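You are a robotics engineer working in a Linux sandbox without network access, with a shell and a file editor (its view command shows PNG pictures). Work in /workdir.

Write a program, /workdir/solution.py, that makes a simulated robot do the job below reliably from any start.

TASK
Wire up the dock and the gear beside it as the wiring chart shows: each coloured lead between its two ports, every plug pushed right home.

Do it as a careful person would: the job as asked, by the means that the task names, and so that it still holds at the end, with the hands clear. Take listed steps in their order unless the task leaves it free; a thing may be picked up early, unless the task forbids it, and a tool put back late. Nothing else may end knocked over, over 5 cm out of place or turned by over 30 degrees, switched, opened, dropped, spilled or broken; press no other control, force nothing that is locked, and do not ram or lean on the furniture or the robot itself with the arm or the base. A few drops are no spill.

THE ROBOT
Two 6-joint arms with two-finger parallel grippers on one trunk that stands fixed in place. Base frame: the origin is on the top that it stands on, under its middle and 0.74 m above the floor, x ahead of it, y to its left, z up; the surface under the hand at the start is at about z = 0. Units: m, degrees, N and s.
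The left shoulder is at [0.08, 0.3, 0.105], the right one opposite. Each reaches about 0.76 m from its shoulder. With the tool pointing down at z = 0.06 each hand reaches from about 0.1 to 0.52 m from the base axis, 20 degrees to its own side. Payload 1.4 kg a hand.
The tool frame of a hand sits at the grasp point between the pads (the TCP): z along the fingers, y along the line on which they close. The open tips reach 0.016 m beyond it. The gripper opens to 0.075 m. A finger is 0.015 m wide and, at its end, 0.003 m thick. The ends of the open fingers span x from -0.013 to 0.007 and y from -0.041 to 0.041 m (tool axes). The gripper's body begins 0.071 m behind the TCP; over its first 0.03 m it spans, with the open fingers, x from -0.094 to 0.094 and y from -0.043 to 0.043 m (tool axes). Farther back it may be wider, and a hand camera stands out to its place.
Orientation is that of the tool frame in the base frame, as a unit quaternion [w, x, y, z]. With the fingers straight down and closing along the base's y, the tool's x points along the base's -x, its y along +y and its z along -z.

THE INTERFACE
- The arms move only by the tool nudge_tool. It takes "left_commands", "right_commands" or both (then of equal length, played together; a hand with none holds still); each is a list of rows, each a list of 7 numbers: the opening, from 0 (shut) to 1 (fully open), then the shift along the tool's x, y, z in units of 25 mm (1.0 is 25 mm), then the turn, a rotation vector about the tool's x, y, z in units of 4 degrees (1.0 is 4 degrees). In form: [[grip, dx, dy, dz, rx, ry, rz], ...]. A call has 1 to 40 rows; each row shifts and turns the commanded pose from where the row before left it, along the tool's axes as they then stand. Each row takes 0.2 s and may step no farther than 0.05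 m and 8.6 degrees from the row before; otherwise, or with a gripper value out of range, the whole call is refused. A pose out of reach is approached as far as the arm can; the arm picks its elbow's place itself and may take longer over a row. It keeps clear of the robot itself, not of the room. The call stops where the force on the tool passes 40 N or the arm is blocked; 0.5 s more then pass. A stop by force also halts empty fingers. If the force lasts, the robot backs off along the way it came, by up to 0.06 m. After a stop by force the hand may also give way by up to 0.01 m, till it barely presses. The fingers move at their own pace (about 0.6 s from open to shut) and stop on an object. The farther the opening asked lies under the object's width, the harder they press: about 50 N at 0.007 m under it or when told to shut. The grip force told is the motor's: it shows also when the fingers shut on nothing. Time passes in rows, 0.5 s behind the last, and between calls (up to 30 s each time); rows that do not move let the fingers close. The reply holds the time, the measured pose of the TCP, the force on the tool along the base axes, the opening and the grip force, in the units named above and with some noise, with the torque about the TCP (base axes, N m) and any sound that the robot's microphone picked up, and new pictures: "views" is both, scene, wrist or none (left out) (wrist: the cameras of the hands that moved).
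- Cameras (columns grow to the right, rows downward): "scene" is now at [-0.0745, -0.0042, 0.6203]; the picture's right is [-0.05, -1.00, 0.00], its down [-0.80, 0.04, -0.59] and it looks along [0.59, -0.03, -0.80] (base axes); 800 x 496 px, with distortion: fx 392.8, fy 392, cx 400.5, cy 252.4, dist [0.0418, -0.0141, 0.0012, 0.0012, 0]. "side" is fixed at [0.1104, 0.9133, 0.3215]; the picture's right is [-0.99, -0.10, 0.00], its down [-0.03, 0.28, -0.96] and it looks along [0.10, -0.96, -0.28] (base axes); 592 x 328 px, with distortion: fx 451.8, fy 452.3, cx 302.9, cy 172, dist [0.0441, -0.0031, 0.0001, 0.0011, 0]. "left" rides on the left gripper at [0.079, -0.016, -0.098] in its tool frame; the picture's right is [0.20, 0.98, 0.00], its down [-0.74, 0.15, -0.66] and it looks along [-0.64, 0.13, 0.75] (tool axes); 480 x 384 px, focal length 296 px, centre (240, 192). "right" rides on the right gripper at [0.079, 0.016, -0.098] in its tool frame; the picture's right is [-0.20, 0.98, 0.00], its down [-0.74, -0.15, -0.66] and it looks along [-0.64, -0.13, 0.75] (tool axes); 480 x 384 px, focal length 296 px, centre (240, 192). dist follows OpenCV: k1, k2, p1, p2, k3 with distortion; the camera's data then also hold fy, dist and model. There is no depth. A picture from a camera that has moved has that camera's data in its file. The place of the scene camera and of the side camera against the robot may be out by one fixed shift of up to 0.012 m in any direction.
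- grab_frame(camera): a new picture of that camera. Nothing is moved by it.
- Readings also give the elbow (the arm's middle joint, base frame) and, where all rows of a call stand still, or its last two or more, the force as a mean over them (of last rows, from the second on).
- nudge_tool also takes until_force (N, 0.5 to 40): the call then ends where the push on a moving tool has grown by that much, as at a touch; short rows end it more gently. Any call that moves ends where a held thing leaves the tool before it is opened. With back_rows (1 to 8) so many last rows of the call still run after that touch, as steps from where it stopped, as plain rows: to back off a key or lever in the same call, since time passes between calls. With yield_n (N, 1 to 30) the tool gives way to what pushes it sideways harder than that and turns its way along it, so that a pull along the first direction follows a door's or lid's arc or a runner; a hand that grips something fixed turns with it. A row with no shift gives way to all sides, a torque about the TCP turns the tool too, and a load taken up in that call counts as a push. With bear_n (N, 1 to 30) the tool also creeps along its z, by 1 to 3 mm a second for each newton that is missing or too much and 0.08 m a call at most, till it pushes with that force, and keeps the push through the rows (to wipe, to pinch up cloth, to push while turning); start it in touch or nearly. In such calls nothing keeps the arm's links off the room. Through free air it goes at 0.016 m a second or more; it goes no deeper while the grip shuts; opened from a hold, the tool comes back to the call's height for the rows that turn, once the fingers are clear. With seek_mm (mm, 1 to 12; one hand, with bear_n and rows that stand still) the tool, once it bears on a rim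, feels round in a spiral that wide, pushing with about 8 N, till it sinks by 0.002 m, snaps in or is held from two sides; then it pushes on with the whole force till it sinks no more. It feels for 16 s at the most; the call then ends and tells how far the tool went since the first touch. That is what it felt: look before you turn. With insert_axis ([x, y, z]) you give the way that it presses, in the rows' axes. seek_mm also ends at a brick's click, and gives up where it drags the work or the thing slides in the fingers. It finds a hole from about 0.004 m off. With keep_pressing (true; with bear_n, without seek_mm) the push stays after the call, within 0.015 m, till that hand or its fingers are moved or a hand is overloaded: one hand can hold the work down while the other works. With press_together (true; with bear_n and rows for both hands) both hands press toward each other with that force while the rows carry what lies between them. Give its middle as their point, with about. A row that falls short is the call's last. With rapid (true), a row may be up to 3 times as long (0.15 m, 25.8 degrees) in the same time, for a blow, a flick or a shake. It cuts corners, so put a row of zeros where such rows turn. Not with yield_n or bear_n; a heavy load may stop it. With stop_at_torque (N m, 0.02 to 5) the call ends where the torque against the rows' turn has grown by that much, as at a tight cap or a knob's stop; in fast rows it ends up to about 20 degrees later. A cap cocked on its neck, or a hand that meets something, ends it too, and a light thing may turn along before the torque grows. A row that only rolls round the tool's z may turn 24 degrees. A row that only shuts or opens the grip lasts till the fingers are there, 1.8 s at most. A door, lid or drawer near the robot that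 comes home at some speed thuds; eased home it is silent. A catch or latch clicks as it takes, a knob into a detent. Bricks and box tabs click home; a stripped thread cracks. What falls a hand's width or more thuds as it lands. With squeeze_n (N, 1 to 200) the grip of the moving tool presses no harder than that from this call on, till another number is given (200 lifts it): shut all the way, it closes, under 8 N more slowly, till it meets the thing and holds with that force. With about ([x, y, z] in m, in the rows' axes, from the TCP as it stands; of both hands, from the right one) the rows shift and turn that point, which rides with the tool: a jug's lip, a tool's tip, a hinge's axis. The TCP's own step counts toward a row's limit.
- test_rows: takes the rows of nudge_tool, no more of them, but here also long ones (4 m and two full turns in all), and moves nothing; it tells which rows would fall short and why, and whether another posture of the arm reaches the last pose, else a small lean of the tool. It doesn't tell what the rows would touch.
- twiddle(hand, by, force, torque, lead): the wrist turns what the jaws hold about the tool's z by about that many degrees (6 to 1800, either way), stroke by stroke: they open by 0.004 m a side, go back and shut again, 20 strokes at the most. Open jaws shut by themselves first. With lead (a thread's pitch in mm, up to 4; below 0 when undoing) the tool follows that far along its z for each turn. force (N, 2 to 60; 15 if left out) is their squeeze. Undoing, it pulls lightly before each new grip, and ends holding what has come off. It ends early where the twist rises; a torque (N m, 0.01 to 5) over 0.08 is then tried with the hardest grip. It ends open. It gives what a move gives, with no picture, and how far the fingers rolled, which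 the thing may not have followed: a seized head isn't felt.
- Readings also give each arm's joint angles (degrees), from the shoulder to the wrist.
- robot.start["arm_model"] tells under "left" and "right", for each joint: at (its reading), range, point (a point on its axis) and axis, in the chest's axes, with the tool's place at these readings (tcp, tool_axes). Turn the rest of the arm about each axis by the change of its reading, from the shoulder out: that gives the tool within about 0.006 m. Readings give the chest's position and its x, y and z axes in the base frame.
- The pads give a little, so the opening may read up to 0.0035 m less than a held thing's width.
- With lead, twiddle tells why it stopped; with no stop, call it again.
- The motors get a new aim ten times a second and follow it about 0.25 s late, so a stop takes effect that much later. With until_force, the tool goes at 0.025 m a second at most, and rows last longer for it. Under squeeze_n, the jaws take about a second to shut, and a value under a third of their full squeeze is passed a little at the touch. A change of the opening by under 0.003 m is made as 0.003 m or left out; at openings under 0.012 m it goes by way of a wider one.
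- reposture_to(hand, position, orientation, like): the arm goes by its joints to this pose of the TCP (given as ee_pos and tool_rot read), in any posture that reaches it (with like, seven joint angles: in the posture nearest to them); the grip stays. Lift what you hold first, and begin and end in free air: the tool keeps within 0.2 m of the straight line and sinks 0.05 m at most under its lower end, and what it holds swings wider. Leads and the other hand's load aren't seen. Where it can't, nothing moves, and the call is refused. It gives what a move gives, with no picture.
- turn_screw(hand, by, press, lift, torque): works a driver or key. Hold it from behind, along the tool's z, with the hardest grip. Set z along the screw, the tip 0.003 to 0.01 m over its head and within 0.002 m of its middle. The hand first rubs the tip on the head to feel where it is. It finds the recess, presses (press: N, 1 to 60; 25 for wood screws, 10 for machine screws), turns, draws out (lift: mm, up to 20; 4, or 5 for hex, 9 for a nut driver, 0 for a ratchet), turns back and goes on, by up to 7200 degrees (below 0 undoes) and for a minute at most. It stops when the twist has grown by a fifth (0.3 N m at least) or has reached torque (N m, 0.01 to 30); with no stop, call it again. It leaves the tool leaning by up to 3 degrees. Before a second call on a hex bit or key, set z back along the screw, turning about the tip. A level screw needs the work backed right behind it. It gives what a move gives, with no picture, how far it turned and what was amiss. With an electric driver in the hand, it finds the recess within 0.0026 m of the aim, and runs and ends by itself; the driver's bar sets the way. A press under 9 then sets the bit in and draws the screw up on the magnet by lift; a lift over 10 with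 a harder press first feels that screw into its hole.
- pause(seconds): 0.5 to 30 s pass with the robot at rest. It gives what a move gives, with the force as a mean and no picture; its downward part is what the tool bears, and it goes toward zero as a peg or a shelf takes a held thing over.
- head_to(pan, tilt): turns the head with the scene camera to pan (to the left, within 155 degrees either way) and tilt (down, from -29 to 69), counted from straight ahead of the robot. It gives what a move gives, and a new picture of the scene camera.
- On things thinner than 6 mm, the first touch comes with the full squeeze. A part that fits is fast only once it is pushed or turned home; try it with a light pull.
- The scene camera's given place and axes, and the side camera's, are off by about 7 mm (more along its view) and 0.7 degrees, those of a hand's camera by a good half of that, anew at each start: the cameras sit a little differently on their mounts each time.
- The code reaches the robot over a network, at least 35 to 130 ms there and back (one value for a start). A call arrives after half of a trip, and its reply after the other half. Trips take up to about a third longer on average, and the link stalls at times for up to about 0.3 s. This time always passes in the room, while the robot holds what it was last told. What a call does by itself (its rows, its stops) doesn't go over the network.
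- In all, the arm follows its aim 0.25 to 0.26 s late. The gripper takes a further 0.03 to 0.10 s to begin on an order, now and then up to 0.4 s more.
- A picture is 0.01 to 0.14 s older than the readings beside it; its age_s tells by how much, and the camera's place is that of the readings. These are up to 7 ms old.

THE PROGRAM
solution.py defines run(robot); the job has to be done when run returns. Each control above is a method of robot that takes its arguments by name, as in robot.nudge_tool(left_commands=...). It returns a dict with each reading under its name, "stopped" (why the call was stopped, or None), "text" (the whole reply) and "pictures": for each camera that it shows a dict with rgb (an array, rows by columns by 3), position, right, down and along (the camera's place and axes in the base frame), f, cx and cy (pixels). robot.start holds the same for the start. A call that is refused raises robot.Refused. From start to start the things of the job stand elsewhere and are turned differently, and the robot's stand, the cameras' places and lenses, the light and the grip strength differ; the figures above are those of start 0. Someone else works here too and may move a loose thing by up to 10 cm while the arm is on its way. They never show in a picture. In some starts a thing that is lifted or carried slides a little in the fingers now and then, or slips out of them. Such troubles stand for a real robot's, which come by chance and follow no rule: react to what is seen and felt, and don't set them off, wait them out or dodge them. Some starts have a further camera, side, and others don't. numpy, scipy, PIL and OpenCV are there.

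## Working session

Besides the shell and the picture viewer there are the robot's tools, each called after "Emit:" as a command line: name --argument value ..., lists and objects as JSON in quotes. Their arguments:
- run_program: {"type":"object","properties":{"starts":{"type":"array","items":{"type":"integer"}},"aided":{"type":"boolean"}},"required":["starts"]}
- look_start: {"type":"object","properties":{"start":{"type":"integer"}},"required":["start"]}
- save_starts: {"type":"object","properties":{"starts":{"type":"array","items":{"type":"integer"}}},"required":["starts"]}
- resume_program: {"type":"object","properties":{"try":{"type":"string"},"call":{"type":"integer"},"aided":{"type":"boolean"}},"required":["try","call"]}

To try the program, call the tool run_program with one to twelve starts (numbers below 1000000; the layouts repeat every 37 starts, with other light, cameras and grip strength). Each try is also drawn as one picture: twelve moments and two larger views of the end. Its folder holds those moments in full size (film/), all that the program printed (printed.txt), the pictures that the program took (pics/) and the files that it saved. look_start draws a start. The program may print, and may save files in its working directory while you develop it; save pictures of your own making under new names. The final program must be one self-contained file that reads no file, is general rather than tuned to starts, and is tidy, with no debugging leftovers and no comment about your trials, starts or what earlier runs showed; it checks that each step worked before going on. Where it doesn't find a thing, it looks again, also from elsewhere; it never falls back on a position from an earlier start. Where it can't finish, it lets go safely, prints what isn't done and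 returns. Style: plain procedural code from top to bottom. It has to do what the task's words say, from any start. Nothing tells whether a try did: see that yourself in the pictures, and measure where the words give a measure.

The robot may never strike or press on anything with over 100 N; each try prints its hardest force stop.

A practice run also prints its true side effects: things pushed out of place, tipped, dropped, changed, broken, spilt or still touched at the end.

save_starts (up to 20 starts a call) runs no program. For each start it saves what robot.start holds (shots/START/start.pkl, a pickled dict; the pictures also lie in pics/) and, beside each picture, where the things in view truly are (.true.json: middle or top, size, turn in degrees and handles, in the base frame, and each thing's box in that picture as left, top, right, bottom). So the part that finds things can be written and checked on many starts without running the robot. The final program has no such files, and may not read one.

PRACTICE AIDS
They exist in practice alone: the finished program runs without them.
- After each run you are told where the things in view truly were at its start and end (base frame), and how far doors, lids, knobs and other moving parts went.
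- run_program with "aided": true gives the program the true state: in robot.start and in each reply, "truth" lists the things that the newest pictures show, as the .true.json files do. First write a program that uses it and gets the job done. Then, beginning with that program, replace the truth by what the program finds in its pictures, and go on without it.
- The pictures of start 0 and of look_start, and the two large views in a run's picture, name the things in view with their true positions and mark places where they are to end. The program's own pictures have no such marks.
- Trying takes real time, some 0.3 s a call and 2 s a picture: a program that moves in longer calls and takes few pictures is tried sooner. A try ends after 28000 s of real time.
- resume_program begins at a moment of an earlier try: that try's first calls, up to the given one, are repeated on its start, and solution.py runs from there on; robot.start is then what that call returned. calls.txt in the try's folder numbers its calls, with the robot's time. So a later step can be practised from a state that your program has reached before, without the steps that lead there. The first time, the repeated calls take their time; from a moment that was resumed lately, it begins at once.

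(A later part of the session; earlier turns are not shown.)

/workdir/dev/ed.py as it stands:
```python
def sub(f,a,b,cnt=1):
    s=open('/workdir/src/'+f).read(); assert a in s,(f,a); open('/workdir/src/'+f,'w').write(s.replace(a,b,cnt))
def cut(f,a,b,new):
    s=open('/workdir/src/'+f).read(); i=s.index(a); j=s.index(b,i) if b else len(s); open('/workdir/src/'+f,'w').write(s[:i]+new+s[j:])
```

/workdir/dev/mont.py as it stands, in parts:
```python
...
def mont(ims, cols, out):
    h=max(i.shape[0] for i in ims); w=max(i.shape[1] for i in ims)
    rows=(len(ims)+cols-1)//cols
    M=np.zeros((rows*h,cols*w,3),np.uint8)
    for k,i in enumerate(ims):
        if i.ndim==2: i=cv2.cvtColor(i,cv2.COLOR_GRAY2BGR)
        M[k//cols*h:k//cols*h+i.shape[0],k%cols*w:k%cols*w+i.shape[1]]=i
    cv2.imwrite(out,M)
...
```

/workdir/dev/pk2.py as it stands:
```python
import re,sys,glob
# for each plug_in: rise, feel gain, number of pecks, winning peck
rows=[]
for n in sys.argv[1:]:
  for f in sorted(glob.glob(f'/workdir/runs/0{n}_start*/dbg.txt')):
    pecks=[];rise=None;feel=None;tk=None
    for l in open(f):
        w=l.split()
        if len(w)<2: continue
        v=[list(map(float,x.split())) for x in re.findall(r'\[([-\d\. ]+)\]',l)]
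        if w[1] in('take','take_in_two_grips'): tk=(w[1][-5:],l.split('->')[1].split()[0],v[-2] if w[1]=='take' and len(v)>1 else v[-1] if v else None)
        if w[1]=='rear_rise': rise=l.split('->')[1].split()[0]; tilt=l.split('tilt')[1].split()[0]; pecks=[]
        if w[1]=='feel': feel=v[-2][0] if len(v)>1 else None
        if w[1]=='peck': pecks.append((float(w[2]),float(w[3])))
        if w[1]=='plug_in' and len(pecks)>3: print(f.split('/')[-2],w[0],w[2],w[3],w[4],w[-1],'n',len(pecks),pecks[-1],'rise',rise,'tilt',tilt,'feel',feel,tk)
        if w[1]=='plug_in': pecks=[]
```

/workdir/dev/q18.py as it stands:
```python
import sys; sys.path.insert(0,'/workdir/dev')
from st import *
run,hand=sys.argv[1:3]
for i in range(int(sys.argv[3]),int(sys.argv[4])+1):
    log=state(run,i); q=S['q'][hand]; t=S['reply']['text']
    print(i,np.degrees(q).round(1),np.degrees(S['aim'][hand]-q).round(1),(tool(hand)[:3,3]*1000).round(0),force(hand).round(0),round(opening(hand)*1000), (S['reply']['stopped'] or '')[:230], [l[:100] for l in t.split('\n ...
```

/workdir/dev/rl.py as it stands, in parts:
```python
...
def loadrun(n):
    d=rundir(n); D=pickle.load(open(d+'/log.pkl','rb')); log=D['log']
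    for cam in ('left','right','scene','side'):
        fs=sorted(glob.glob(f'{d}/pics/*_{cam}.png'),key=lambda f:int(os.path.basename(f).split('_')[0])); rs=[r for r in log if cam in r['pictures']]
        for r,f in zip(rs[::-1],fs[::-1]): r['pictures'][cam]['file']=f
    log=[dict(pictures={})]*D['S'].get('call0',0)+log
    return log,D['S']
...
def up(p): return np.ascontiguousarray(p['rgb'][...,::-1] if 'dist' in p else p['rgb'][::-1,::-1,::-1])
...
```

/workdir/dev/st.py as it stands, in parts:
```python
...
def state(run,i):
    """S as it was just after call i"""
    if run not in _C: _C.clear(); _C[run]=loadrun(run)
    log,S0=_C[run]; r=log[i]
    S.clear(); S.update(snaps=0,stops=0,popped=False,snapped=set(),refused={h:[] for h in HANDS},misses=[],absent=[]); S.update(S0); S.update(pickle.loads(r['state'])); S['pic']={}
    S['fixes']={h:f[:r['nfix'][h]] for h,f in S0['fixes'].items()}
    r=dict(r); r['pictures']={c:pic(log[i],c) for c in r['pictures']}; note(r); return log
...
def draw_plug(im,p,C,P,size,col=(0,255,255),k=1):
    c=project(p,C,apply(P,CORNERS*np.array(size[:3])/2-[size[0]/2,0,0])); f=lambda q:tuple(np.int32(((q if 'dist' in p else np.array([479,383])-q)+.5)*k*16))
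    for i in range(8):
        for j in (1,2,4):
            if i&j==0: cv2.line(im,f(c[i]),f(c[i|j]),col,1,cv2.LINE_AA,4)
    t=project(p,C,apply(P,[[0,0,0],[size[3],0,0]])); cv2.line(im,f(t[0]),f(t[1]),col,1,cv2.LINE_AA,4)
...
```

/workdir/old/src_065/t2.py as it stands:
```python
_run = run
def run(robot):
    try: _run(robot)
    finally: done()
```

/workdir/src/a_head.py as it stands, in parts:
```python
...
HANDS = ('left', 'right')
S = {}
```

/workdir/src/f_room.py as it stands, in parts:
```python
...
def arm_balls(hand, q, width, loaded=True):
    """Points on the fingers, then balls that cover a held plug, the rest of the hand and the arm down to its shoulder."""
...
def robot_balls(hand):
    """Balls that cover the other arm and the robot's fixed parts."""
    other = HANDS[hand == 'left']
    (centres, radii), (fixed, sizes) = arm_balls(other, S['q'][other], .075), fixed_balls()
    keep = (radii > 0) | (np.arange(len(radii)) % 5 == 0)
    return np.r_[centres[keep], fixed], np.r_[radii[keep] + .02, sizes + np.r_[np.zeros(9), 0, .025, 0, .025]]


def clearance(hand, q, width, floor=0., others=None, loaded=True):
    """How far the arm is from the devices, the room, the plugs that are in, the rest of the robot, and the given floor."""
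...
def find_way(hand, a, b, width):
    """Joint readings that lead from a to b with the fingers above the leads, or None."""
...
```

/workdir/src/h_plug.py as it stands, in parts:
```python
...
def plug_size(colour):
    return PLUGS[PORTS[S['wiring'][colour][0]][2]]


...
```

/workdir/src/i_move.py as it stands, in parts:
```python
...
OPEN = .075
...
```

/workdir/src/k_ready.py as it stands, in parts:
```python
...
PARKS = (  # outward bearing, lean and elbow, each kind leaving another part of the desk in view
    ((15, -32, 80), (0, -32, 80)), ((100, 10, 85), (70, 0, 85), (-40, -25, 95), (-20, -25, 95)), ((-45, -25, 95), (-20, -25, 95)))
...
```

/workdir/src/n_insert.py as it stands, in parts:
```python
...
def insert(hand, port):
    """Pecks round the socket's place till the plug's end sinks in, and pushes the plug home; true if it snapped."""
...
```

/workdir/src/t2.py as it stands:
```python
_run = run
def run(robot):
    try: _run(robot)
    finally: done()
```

```bash
cd /workdir && python3 dev/pk2.py 65 | cut -c1-130; cat > dev/held.py <<'E'
import sys; sys.path.insert(0,'/workdir/dev')
from st import *
import re
# run:idx of plug_in result -> crop of the picture that rear_rise saw
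ims=[]
for a in sys.argv[1:]:
    run,end=a.split(':'); end=int(end)
    n,s=run.split('_')
    l=[l.split() for l in open(f'/workdir/runs/{int(n):03d}_start{s}/dbg.txt') if ' rear_rise ' in l and int(l.split()[0])<=end][-1]
    i,hand,col=int(l[0]),l[2],l[3]
    log=state(run,i)
    while hand not in log[i]['pictures']: i-=1
    state(run,i)
    p=S['pic'][hand]; k=3
    im=cv2.resize(up(p),None,fx=k,fy=k,interpolation=cv2.INTER_CUBIC)
    im=np.uint8(np.clip(255*(im/255.)**.7,0,255))
    draw_plug(im,p,S['mount'][hand],S['load'][hand],plug_size(col),k=k)
    ims.append(lab(np.ascontiguousarray(im[160*k:260*k,195*k:285*k]),f'{run}:{i} {l[5]}'))
mont(ims,5,'/workdir/v/a.png')
E
rm -f v/a.png; python3 dev/held.py 65_188:245 65_188:676 65_190:536 65_201:359 65_187:246 65_189:403 65_190:404 65_189:587 65_190:611 65_199:618; grep -A7 "rear_rise left green" runs/065_start201/dbg.txt | head -12 | cut -c1-150
```

```text
065_start187 246 right black 6 334 n 9 (0.0, 3.3) rise 0.0030 tilt 42.7 feel 6.9 ('grips', '0.0116', [-3.5, -7.0, -0.2])
065_start188 245 right red 7 362 n 16 (-1.1, 1.5) rise 0.0019 tilt 45.2 feel -1.3 ('grips', '0.0167', [2.2, -0.4, 1.8])
065_start188 676 left green 0 970 n 16 (-1.1, 1.5) rise 0.0013 tilt 47.4 feel 4.8 ('take', '0.0109', [0.8, -0.7, 0.3])
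065_start189 403 left blue 1 599 n 7 (-1.1, 0.3) rise 0.0047 tilt 44.1 feel 0.8 ('grips', '0.0166', [-0.8, -2.5, 0.7])
065_start189 587 right black 6 853 n 5 (0.0, 2.3) rise 0.0042 tilt 45.3 feel 3.0 ('grips', '0.0118', [-0.5, 0.4, -0.3])
065_start190 404 left blue 1 583 n 7 (-1.1, 0.3) rise 0.0049 tilt 44.5 feel 7.3 ('grips', '0.0168', [0.2, -1.5, 1.1])
065_start190 536 left green 2 779 n 16 (-1.1, 1.5) rise None tilt 38.3 feel 6.4 ('grips', '0.0112', [-0.7, 0.2, 0.4])
065_start190 611 left green 2 869 n 5 (0.0, 2.3) rise 0.0023 tilt 44.9 feel 5.7 ('take', '0.0106', [-0.0, -1.0, -0.1])
065_start199 245 right black 10 386 n 4 (0.0, -1.7) rise None tilt 30.2 feel -3.5 ('grips', '0.0119', [0.2, 0.3, 0.6])
065_start199 618 right black 6 939 n 5 (0.0, 2.3) rise 0.0028 tilt 45.4 feel 1.4 ('take', '0.0119', [-0.8, 0.9, 0.6])
065_start201 359 left green 2 519 n 16 (-1.1, 1.5) rise 0.0035 tilt 42.9 feel 9.6 ('grips', '0.0108', [-2.1, -8.1, 2.1])
271 rear_rise left green -> 0.0035 tilt 42.9 tcp in plug [-35.2   0.   13.3] t 407 
273   sight True [-0.4 -0.2 -1.1]
278   feel [-11.4   0.2   2.2] [ 3.6 -0.9 14.9] [ 8.4 -0.8 18.7] [ 8.6  0.5 18.4] [ 9.6  1.1 18.9] [ 7.1  1.2 21.4] True
279   sight True [-0.  -0.2 -0.1]
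282   peck 0.0 0.3 [-8.  -0.3 -1.8] [-2.  -0.3 -0.7] [-0.5 -0.4 -2.2] [ 0.6  0.3 -0.7] [-7. -0. -1.]
287   peck 0.0 -0.7 [-6.2 -0.3 -2. ] [-1.  -0.4 -0.3] [-1.   0.3 -2.9] [ 0.5 -0.5 -0.6] [-6. -1. -3.]
292   peck 0.0 1.3 [-6.4 -0.2  0.2] [-3.  -0.4  0.4] [-0.7  0.9 -1.3] [0.4 1.  0.2] [-7. -1.  0.]
297   peck 0.0 -1.7 [-7.4  0.  -3. ] [-2.5  0.4 -3.5] [-0.8  0.7 -3.7] [ 0.7  1.9 -1.2] [-2.  0. -4.]
--
379 rear_rise left green -> 0.0021 tilt 45.5 tcp in plug [-27.    0.   12.2] t 554 
381   sight True [-0.4  0.6 -1.4]
385   feel [-10.5  -0.6   2.8] [ 3.2 -0.2 14.8] [ 6.1 -0.6 18.2] [ 7.1 -0.5 19.2] [ 3.7  0.2 18.7] True
```

View /workdir/v/a.png

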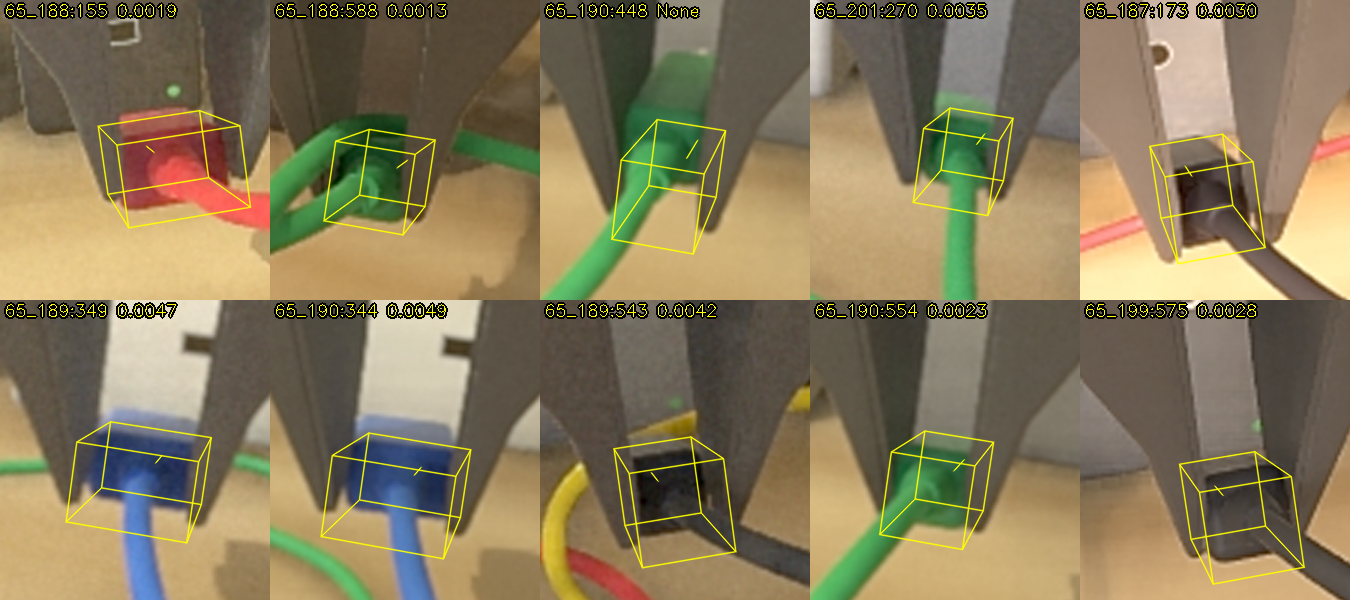

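View /workdir/runs/065_start198/film.png

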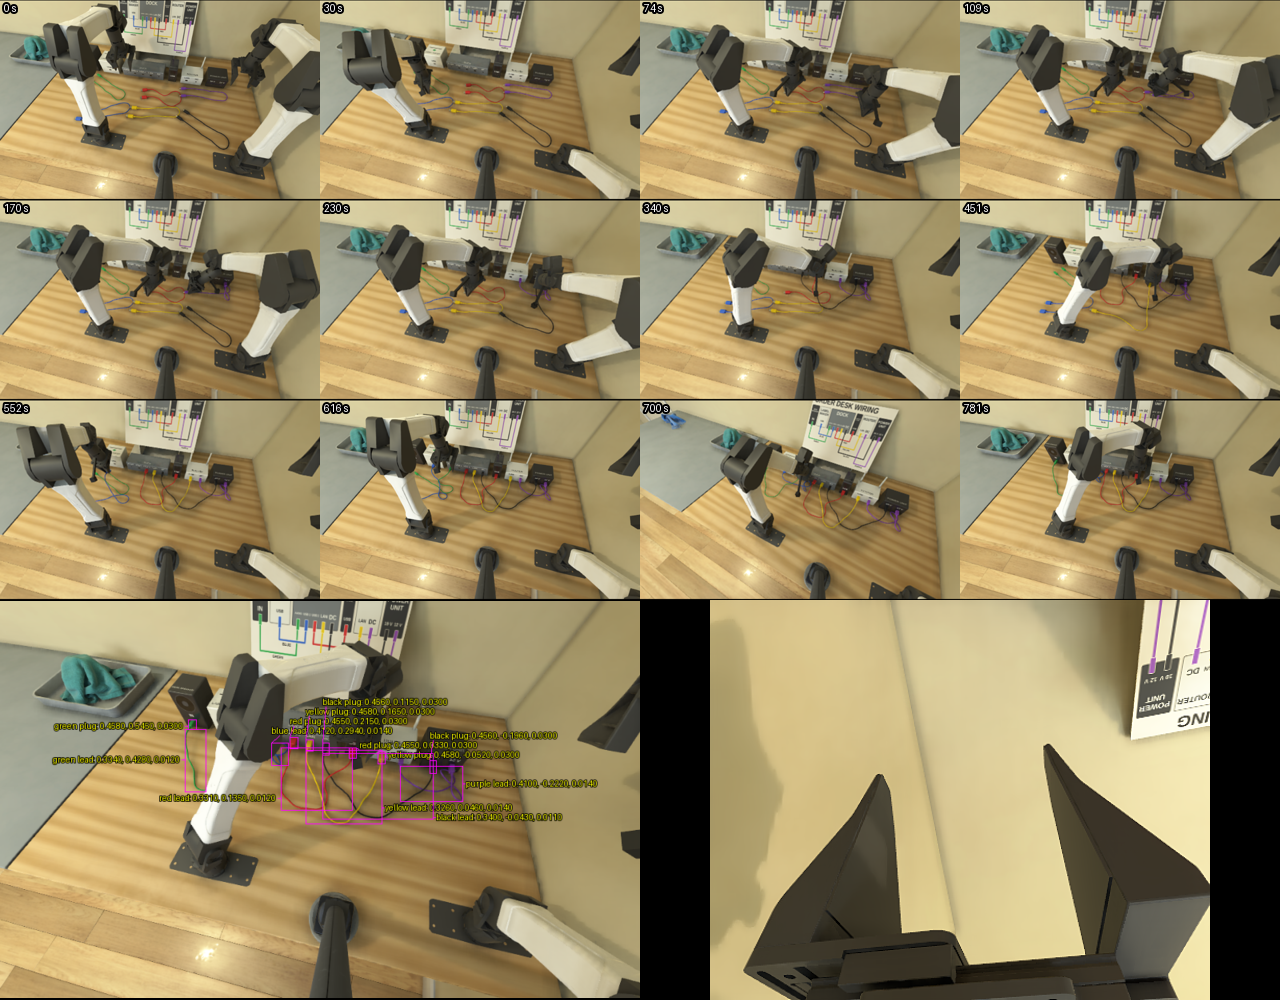

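```bash
cd /workdir && W=150 ./lg 65_198 506 640 | grep -v -E "peck|sight" | head -50
```

```text
506 push True [4.1 2 3.9] [6.1 2.1 4.1] [7.6 2.1 4.7] [11.7 2.1 5.6] [13.3 2.5 5.9] [11.9 2.1 4] [9.3 1.3 2.6] [8.8 1.1 2]
506 plug_in left blue 3 -> True
509 look_at_port 3 -> -0.0002
511 look_at_port 0 -> -0.0005
512 look_at_port 1 -> -0.0002
513 look_at_port 2 -> 0.0000
514 look_at_port 3 -> -0.0002
515 look_at_port 4 -> -0.0002
516 look_at_port 5 -> -0.0002
517 look_at_port 6 -> 0.0003
518 look_at_port 7 -> -0.0006
518 look_at_port 8 -> None
518 look_at_port 8 True -> None
518 look_at_port 9 -> None
519 look_at_port 9 True -> 0.0007
537 push False [10.9 -1.2 1.8] [11.8 -2.2 1.9] [12.6 -2.5 2.5] [13.1 -2.6 2.6] [13.8 -3 3.1] [14.1 -3.5 3.2] [14.3 -3.6 3.2] [12.7 -2.7 1.9] [10.2 -1.
537 push_anew right 9 0.0090 -> False
539 press_again 9 0.0007 False -> None
539 look_at_port 9 -> None
541 look_at_port 9 True -> 0.0001
542 look_at_port 10 -> -0.0006
543 look_at_port 11 -> -0.0003
546 look_at_port 0 -> -0.0006
547 look_at_port 1 -> -0.0002
548 look_at_port 2 -> -0.0000
549 look_at_port 3 -> -0.0002
550 look_at_port 4 -> -0.0002
551 look_at_port 5 -> -0.0002
552 look_at_port 6 -> 0.0003
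553 look_at_port 7 -> -0.0006
553 look_at_port 8 -> None
553 look_at_port 8 True -> None
553 look_at_port 9 -> None
554 look_at_port 9 True -> 0.0000
555 look_at_port 10 -> -0.0003
556 look_at_port 11 -> -0.0003
```

```bash
cd /workdir && sed -n 1,45p src/k_ready.py; sed -n 108,124p src/k_ready.py; python3 dev/q18.py 65_198 left 516 519 | cut -c1-200
```

```text
# ---------------------------------------------------------------- getting ready: the row, the chart and the hands' errors

PARKS = (  # outward bearing, lean and elbow, each kind leaving another part of the desk in view
    ((15, -32, 80), (0, -32, 80)), ((100, 10, 85), (70, 0, 85), (-40, -25, 95), (-20, -25, 95)), ((-45, -25, 95), (-20, -25, 95)))


def park(hand, variant=0):
    """Raises the arm out of the scene camera's view as far as the room lets it."""
    for bearing, lean, elbow in PARKS[variant % 3] + PARKS[0]:
        q = np.radians([-bearing, lean, elbow, 80, 90, 0])
        if np.abs(q - S['aim'][hand]).max() < .02:
            return True
        if clearance(hand, q, OPEN) > .012 and travel(hand, q, OPEN):
            anchor(hand)
            return True
    return False


def look_round(pan, tilt):
    """A picture from the scene camera, and that camera's pose."""
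    pic = note(S['robot'].head_to(pan=float(pan), tilt=float(tilt)))['pictures']['scene']
    return pic, S['base'] @ camera_read(pic)


def row_bearing():
    return heading(apply(inv(S['base']), [0, -.05, 0]))


def locate_row():
    best, score = find_row(S['pic']['scene'])
    for pan, tilt in ((0, 50), (-20, 50), (20, 50), (0, 42)):
        if score > .52:
            break
        best, score = max((best, score), find_row(look_round(pan, tilt)[0]), key=lambda found: found[1])
    place_row(best)
    return score > .4


def learn_wiring():
    for variant, (turn, tilt) in enumerate(((0, 40), (8, 32), (-8, 45), (0, 25), (15, 40), (-15, 35))):
        for hand in HANDS:
            park(hand, variant // 3)
        S['wiring'] = read_chart(*look_round(row_bearing() + turn, tilt))
    view = desk_view(0)
    for hand in HANDS:
        if not survey_row(hand):
            return f'the {hand} hand does not see the ports'
        shoulder = S['arm'][hand]['points'][0, 1]
        for y in (.08, -.14):
            touch_desk(hand, view, (-.2, np.clip(shoulder + y * (1 if hand == 'left' else -1), -.45, .42)))
        park(hand)
    return None


def desk_view(variant):
    """The desk as the scene camera sees it with the arms out of the way."""
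    park('left', variant)
    park('right', variant + variant // 3)
    pic, C = look_round(.6 * row_bearing() + (0, 15, -15, 0)[variant % 4], 60 - 4 * (variant % 2))
    return make_view(pic, C, solid_mask(pic, C, HANDS), (S['base'][0, 3] + .04, WALL_Y), (.1, .65), .002)
516 [20.6 25.5 82.9 66.2 93.3 15.5] [-0.2  0.1  0.1  0.2  0.4  0.3] [-70. -52.  81.] [-6.  3. -1.] 75  []
517 [26.8 30.3 75.7 68.8 94.  21.5] [ 0.   0.2 -0.1  0.5  0.7  0.7] [ -69. -102.   81.] [-5.  2. -1.] 75  []
518 [35.9 42.5 55.6 77.4 95.3 30.5] [0.1 0.  0.3 0.3 0.7 0.7] [ -69. -184.   82.] [-7.  5. -2.] 75  []
519 [35.9 42.7 55.3 77.7 95.3 30.6] [ 0.1 -0.1  0.6  0.   0.7  0.6] [ -69. -184.   82.] [-7.  5. -2.] 75  []
```

```bash
cd /workdir && cat > /tmp/a.py <<'E'
import sys; sys.path.insert(0,'/workdir/dev')
from st import *
state('65_198',519); hand='left'
print(S['arm'][hand]['points'][0], S['base'][:3,3], np.degrees(S['q']['right']).round(0), S['refused'])
for ps in PARKS:
  for bearing, lean, elbow in ps:
    q = np.radians([-bearing, lean, elbow, 80, 90, 0])
    c,r=arm_balls(hand,q,OPEN)
    print(bearing,lean,elbow,round(clearance(hand,q,OPEN)*1000), c[0].round(3), (c[:,1]-r).min().round(3), find_way(hand,S['aim'][hand],q,OPEN) is not None)
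E
python3 /tmp/a.py; python3 dev/q18.py 65_198 right 517 519 | cut -c1-200;  python3 dev/q18.py 65_198 left 0 3 | cut -c1-200
```

```text
[-0.4279  0.0887  0.0644] [-0.4529 -0.2197  0.    ] [26. 16. 95. 52. 91.  4.] {'left': [], 'right': []}
15 -32 80 10 [-0.239  0.172  0.353] -0.016 True
0 -32 80 5 [-0.224  0.119  0.353] 0.012 True
100 10 85 45 [-0.513  0.383  0.141] 0.048 True
70 0 85 45 [-0.359  0.375  0.192] 0.029 True
-40 -25 95 45 [-0.241 -0.029  0.244] -0.132 True
-20 -25 95 45 [-0.213  0.043  0.244] -0.058 True
-45 -25 95 45 [-0.252 -0.045  0.244] -0.146 True
-20 -25 95 45 [-0.213  0.043  0.244] -0.058 True
517 [  0.5 -32.1  80.1  79.8  90.6   0.2] [-0.5  0.1 -0.1  0.2 -0.6 -0.2] [-231. -516.  362.] [ 0. -1. -1.] 75  []
518 [  0.5 -32.1  80.1  79.8  90.6   0.2] [-0.5  0.1 -0.1  0.2 -0.6 -0.2] [-231. -516.  362.] [ 0. -1.  1.] 75  []
519 [25.8 15.7 94.8 52.4 91.   4.4] [-0.1  0.2 -0.1 -0.4  0.2  0.2] [ -77. -351.   91.] [0. 1. 3.] 75  []Traceback (most recent call last):
  File "/workdir/dev/q18.py", line 6, in <module>
    print(i,np.degrees(q).round(1),np.degrees(S['aim'][hand]-q).round(1),(tool(hand)[:3,3]*1000).round(0),force(hand).round(0),round(opening(hand)*1000), (S['reply']['stopped'] or '')[:230], [l[:100] for l in t.split('\n') if 'reach' in l or 'heard' in l])
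                                                                          ~~~~^^^^^^
  File "<string>", line 657, in tool
  File "<string>", line 126, in tool_at
KeyError: 'left'
```

```bash
cd /workdir && cat > /tmp/a.py <<'E'
import sys; sys.path.insert(0,'/workdir/dev')
from st import *
for run,i in (('65_198',519),('65_201',519),('65_196',519)):
  state(run,i); hand='left'
  print(S['told'][hand]['points'][0],S['cal'][hand].round(3))
  for bearing, lean, elbow in PARKS[0]:
    q = np.radians([-bearing, lean, elbow, 80, 90, 0])
    centres,radii=arm_balls(hand,q,OPEN)
    balls, sizes = robot_balls(hand)
    d=(cdist(centres[:-4], np.r_[balls, centres[-3:]]) - np.r_[sizes, radii[-3:] - .025]-radii[:-4,None])[:-2]
    k=np.unravel_index(d.argmin(),d.shape)
    rear=centres[:, 0] - S['base'][0, 3] + .21-radii
    print(round(clearance(hand,q,OPEN)*1000),d.min().round(3),k,d.shape,rear.min().round(3),rear.argmin(),len(rear))
E
python3 /tmp/a.py
```

```text
[0.0602 0.2998 0.0641] [-0.032  0.008 -0.002  0.005 -0.012  0.012  0.007  0.003  0.003 -0.073 -0.013  0.077 -0.002  0.001 -0.     0.002  0.003  0.003  0.004  0.006 -0.002]
10 0.1 (np.int64(123), np.int64(59)) (124, 62) 0.01 125 130
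5 0.1 (np.int64(123), np.int64(59)) (124, 62) 0.005 125 130
[0.06   0.2999 0.0641] [ 0.018  0.01  -0.004  0.003 -0.021 -0.029  0.003  0.016  0.007  0.058  0.002  0.011 -0.002  0.001  0.     0.001 -0.003 -0.004  0.008  0.004 -0.003]
43 0.095 (np.int64(108), np.int64(59)) (126, 62) 0.062 127 132
43 0.095 (np.int64(108), np.int64(59)) (126, 62) 0.056 127 132Traceback (most recent call last):
  File "/tmp/a.py", line 4, in <module>
    state(run,i); hand='left'
    ~~~~~^^^^^^^
  File "/workdir/dev/st.py", line 10, in state
    log,S0=_C[run]; r=log[i]
                      ~~~^^^
IndexError: list index out of range
```

```bash
cd /workdir && cat > /tmp/e.py <<'E'
exec(open('/workdir/dev/ed.py').read())
sub('k_ready.py','''    ((15, -32, 80), (0, -32, 80)), (''','''    ((15, -32, 80), (0, -32, 80), (10, -22, 80)), (''')
E
python3 /tmp/e.py; ./mk t2.py; cat > dev/parked.py <<'E'
import sys,glob; sys.path.insert(0,'/workdir/dev')
from st import *
# head pictures taken with an arm that is not raised
for n in sys.argv[1:]:
  for d in sorted(glob.glob(f'/workdir/runs/0{n}_start*')):
    run=f'{n}_'+d.split('start')[1]
    log,S0=loadrun(run)
    bad=[(i,h) for i,r in enumerate(log) if i>8 and ('scene' in r['pictures'] or i==len(log)-1) for h in HANDS if r[h+'_ee_pos'][2]<.125]
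    if bad: print(run,len(bad),bad[:6])
E
python3 dev/parked.py 52 53 60 65
```

```text
65_198 14 [(61, 'left'), (107, 'left'), (139, 'left'), (171, 'left'), (215, 'left'), (253, 'left')]
```

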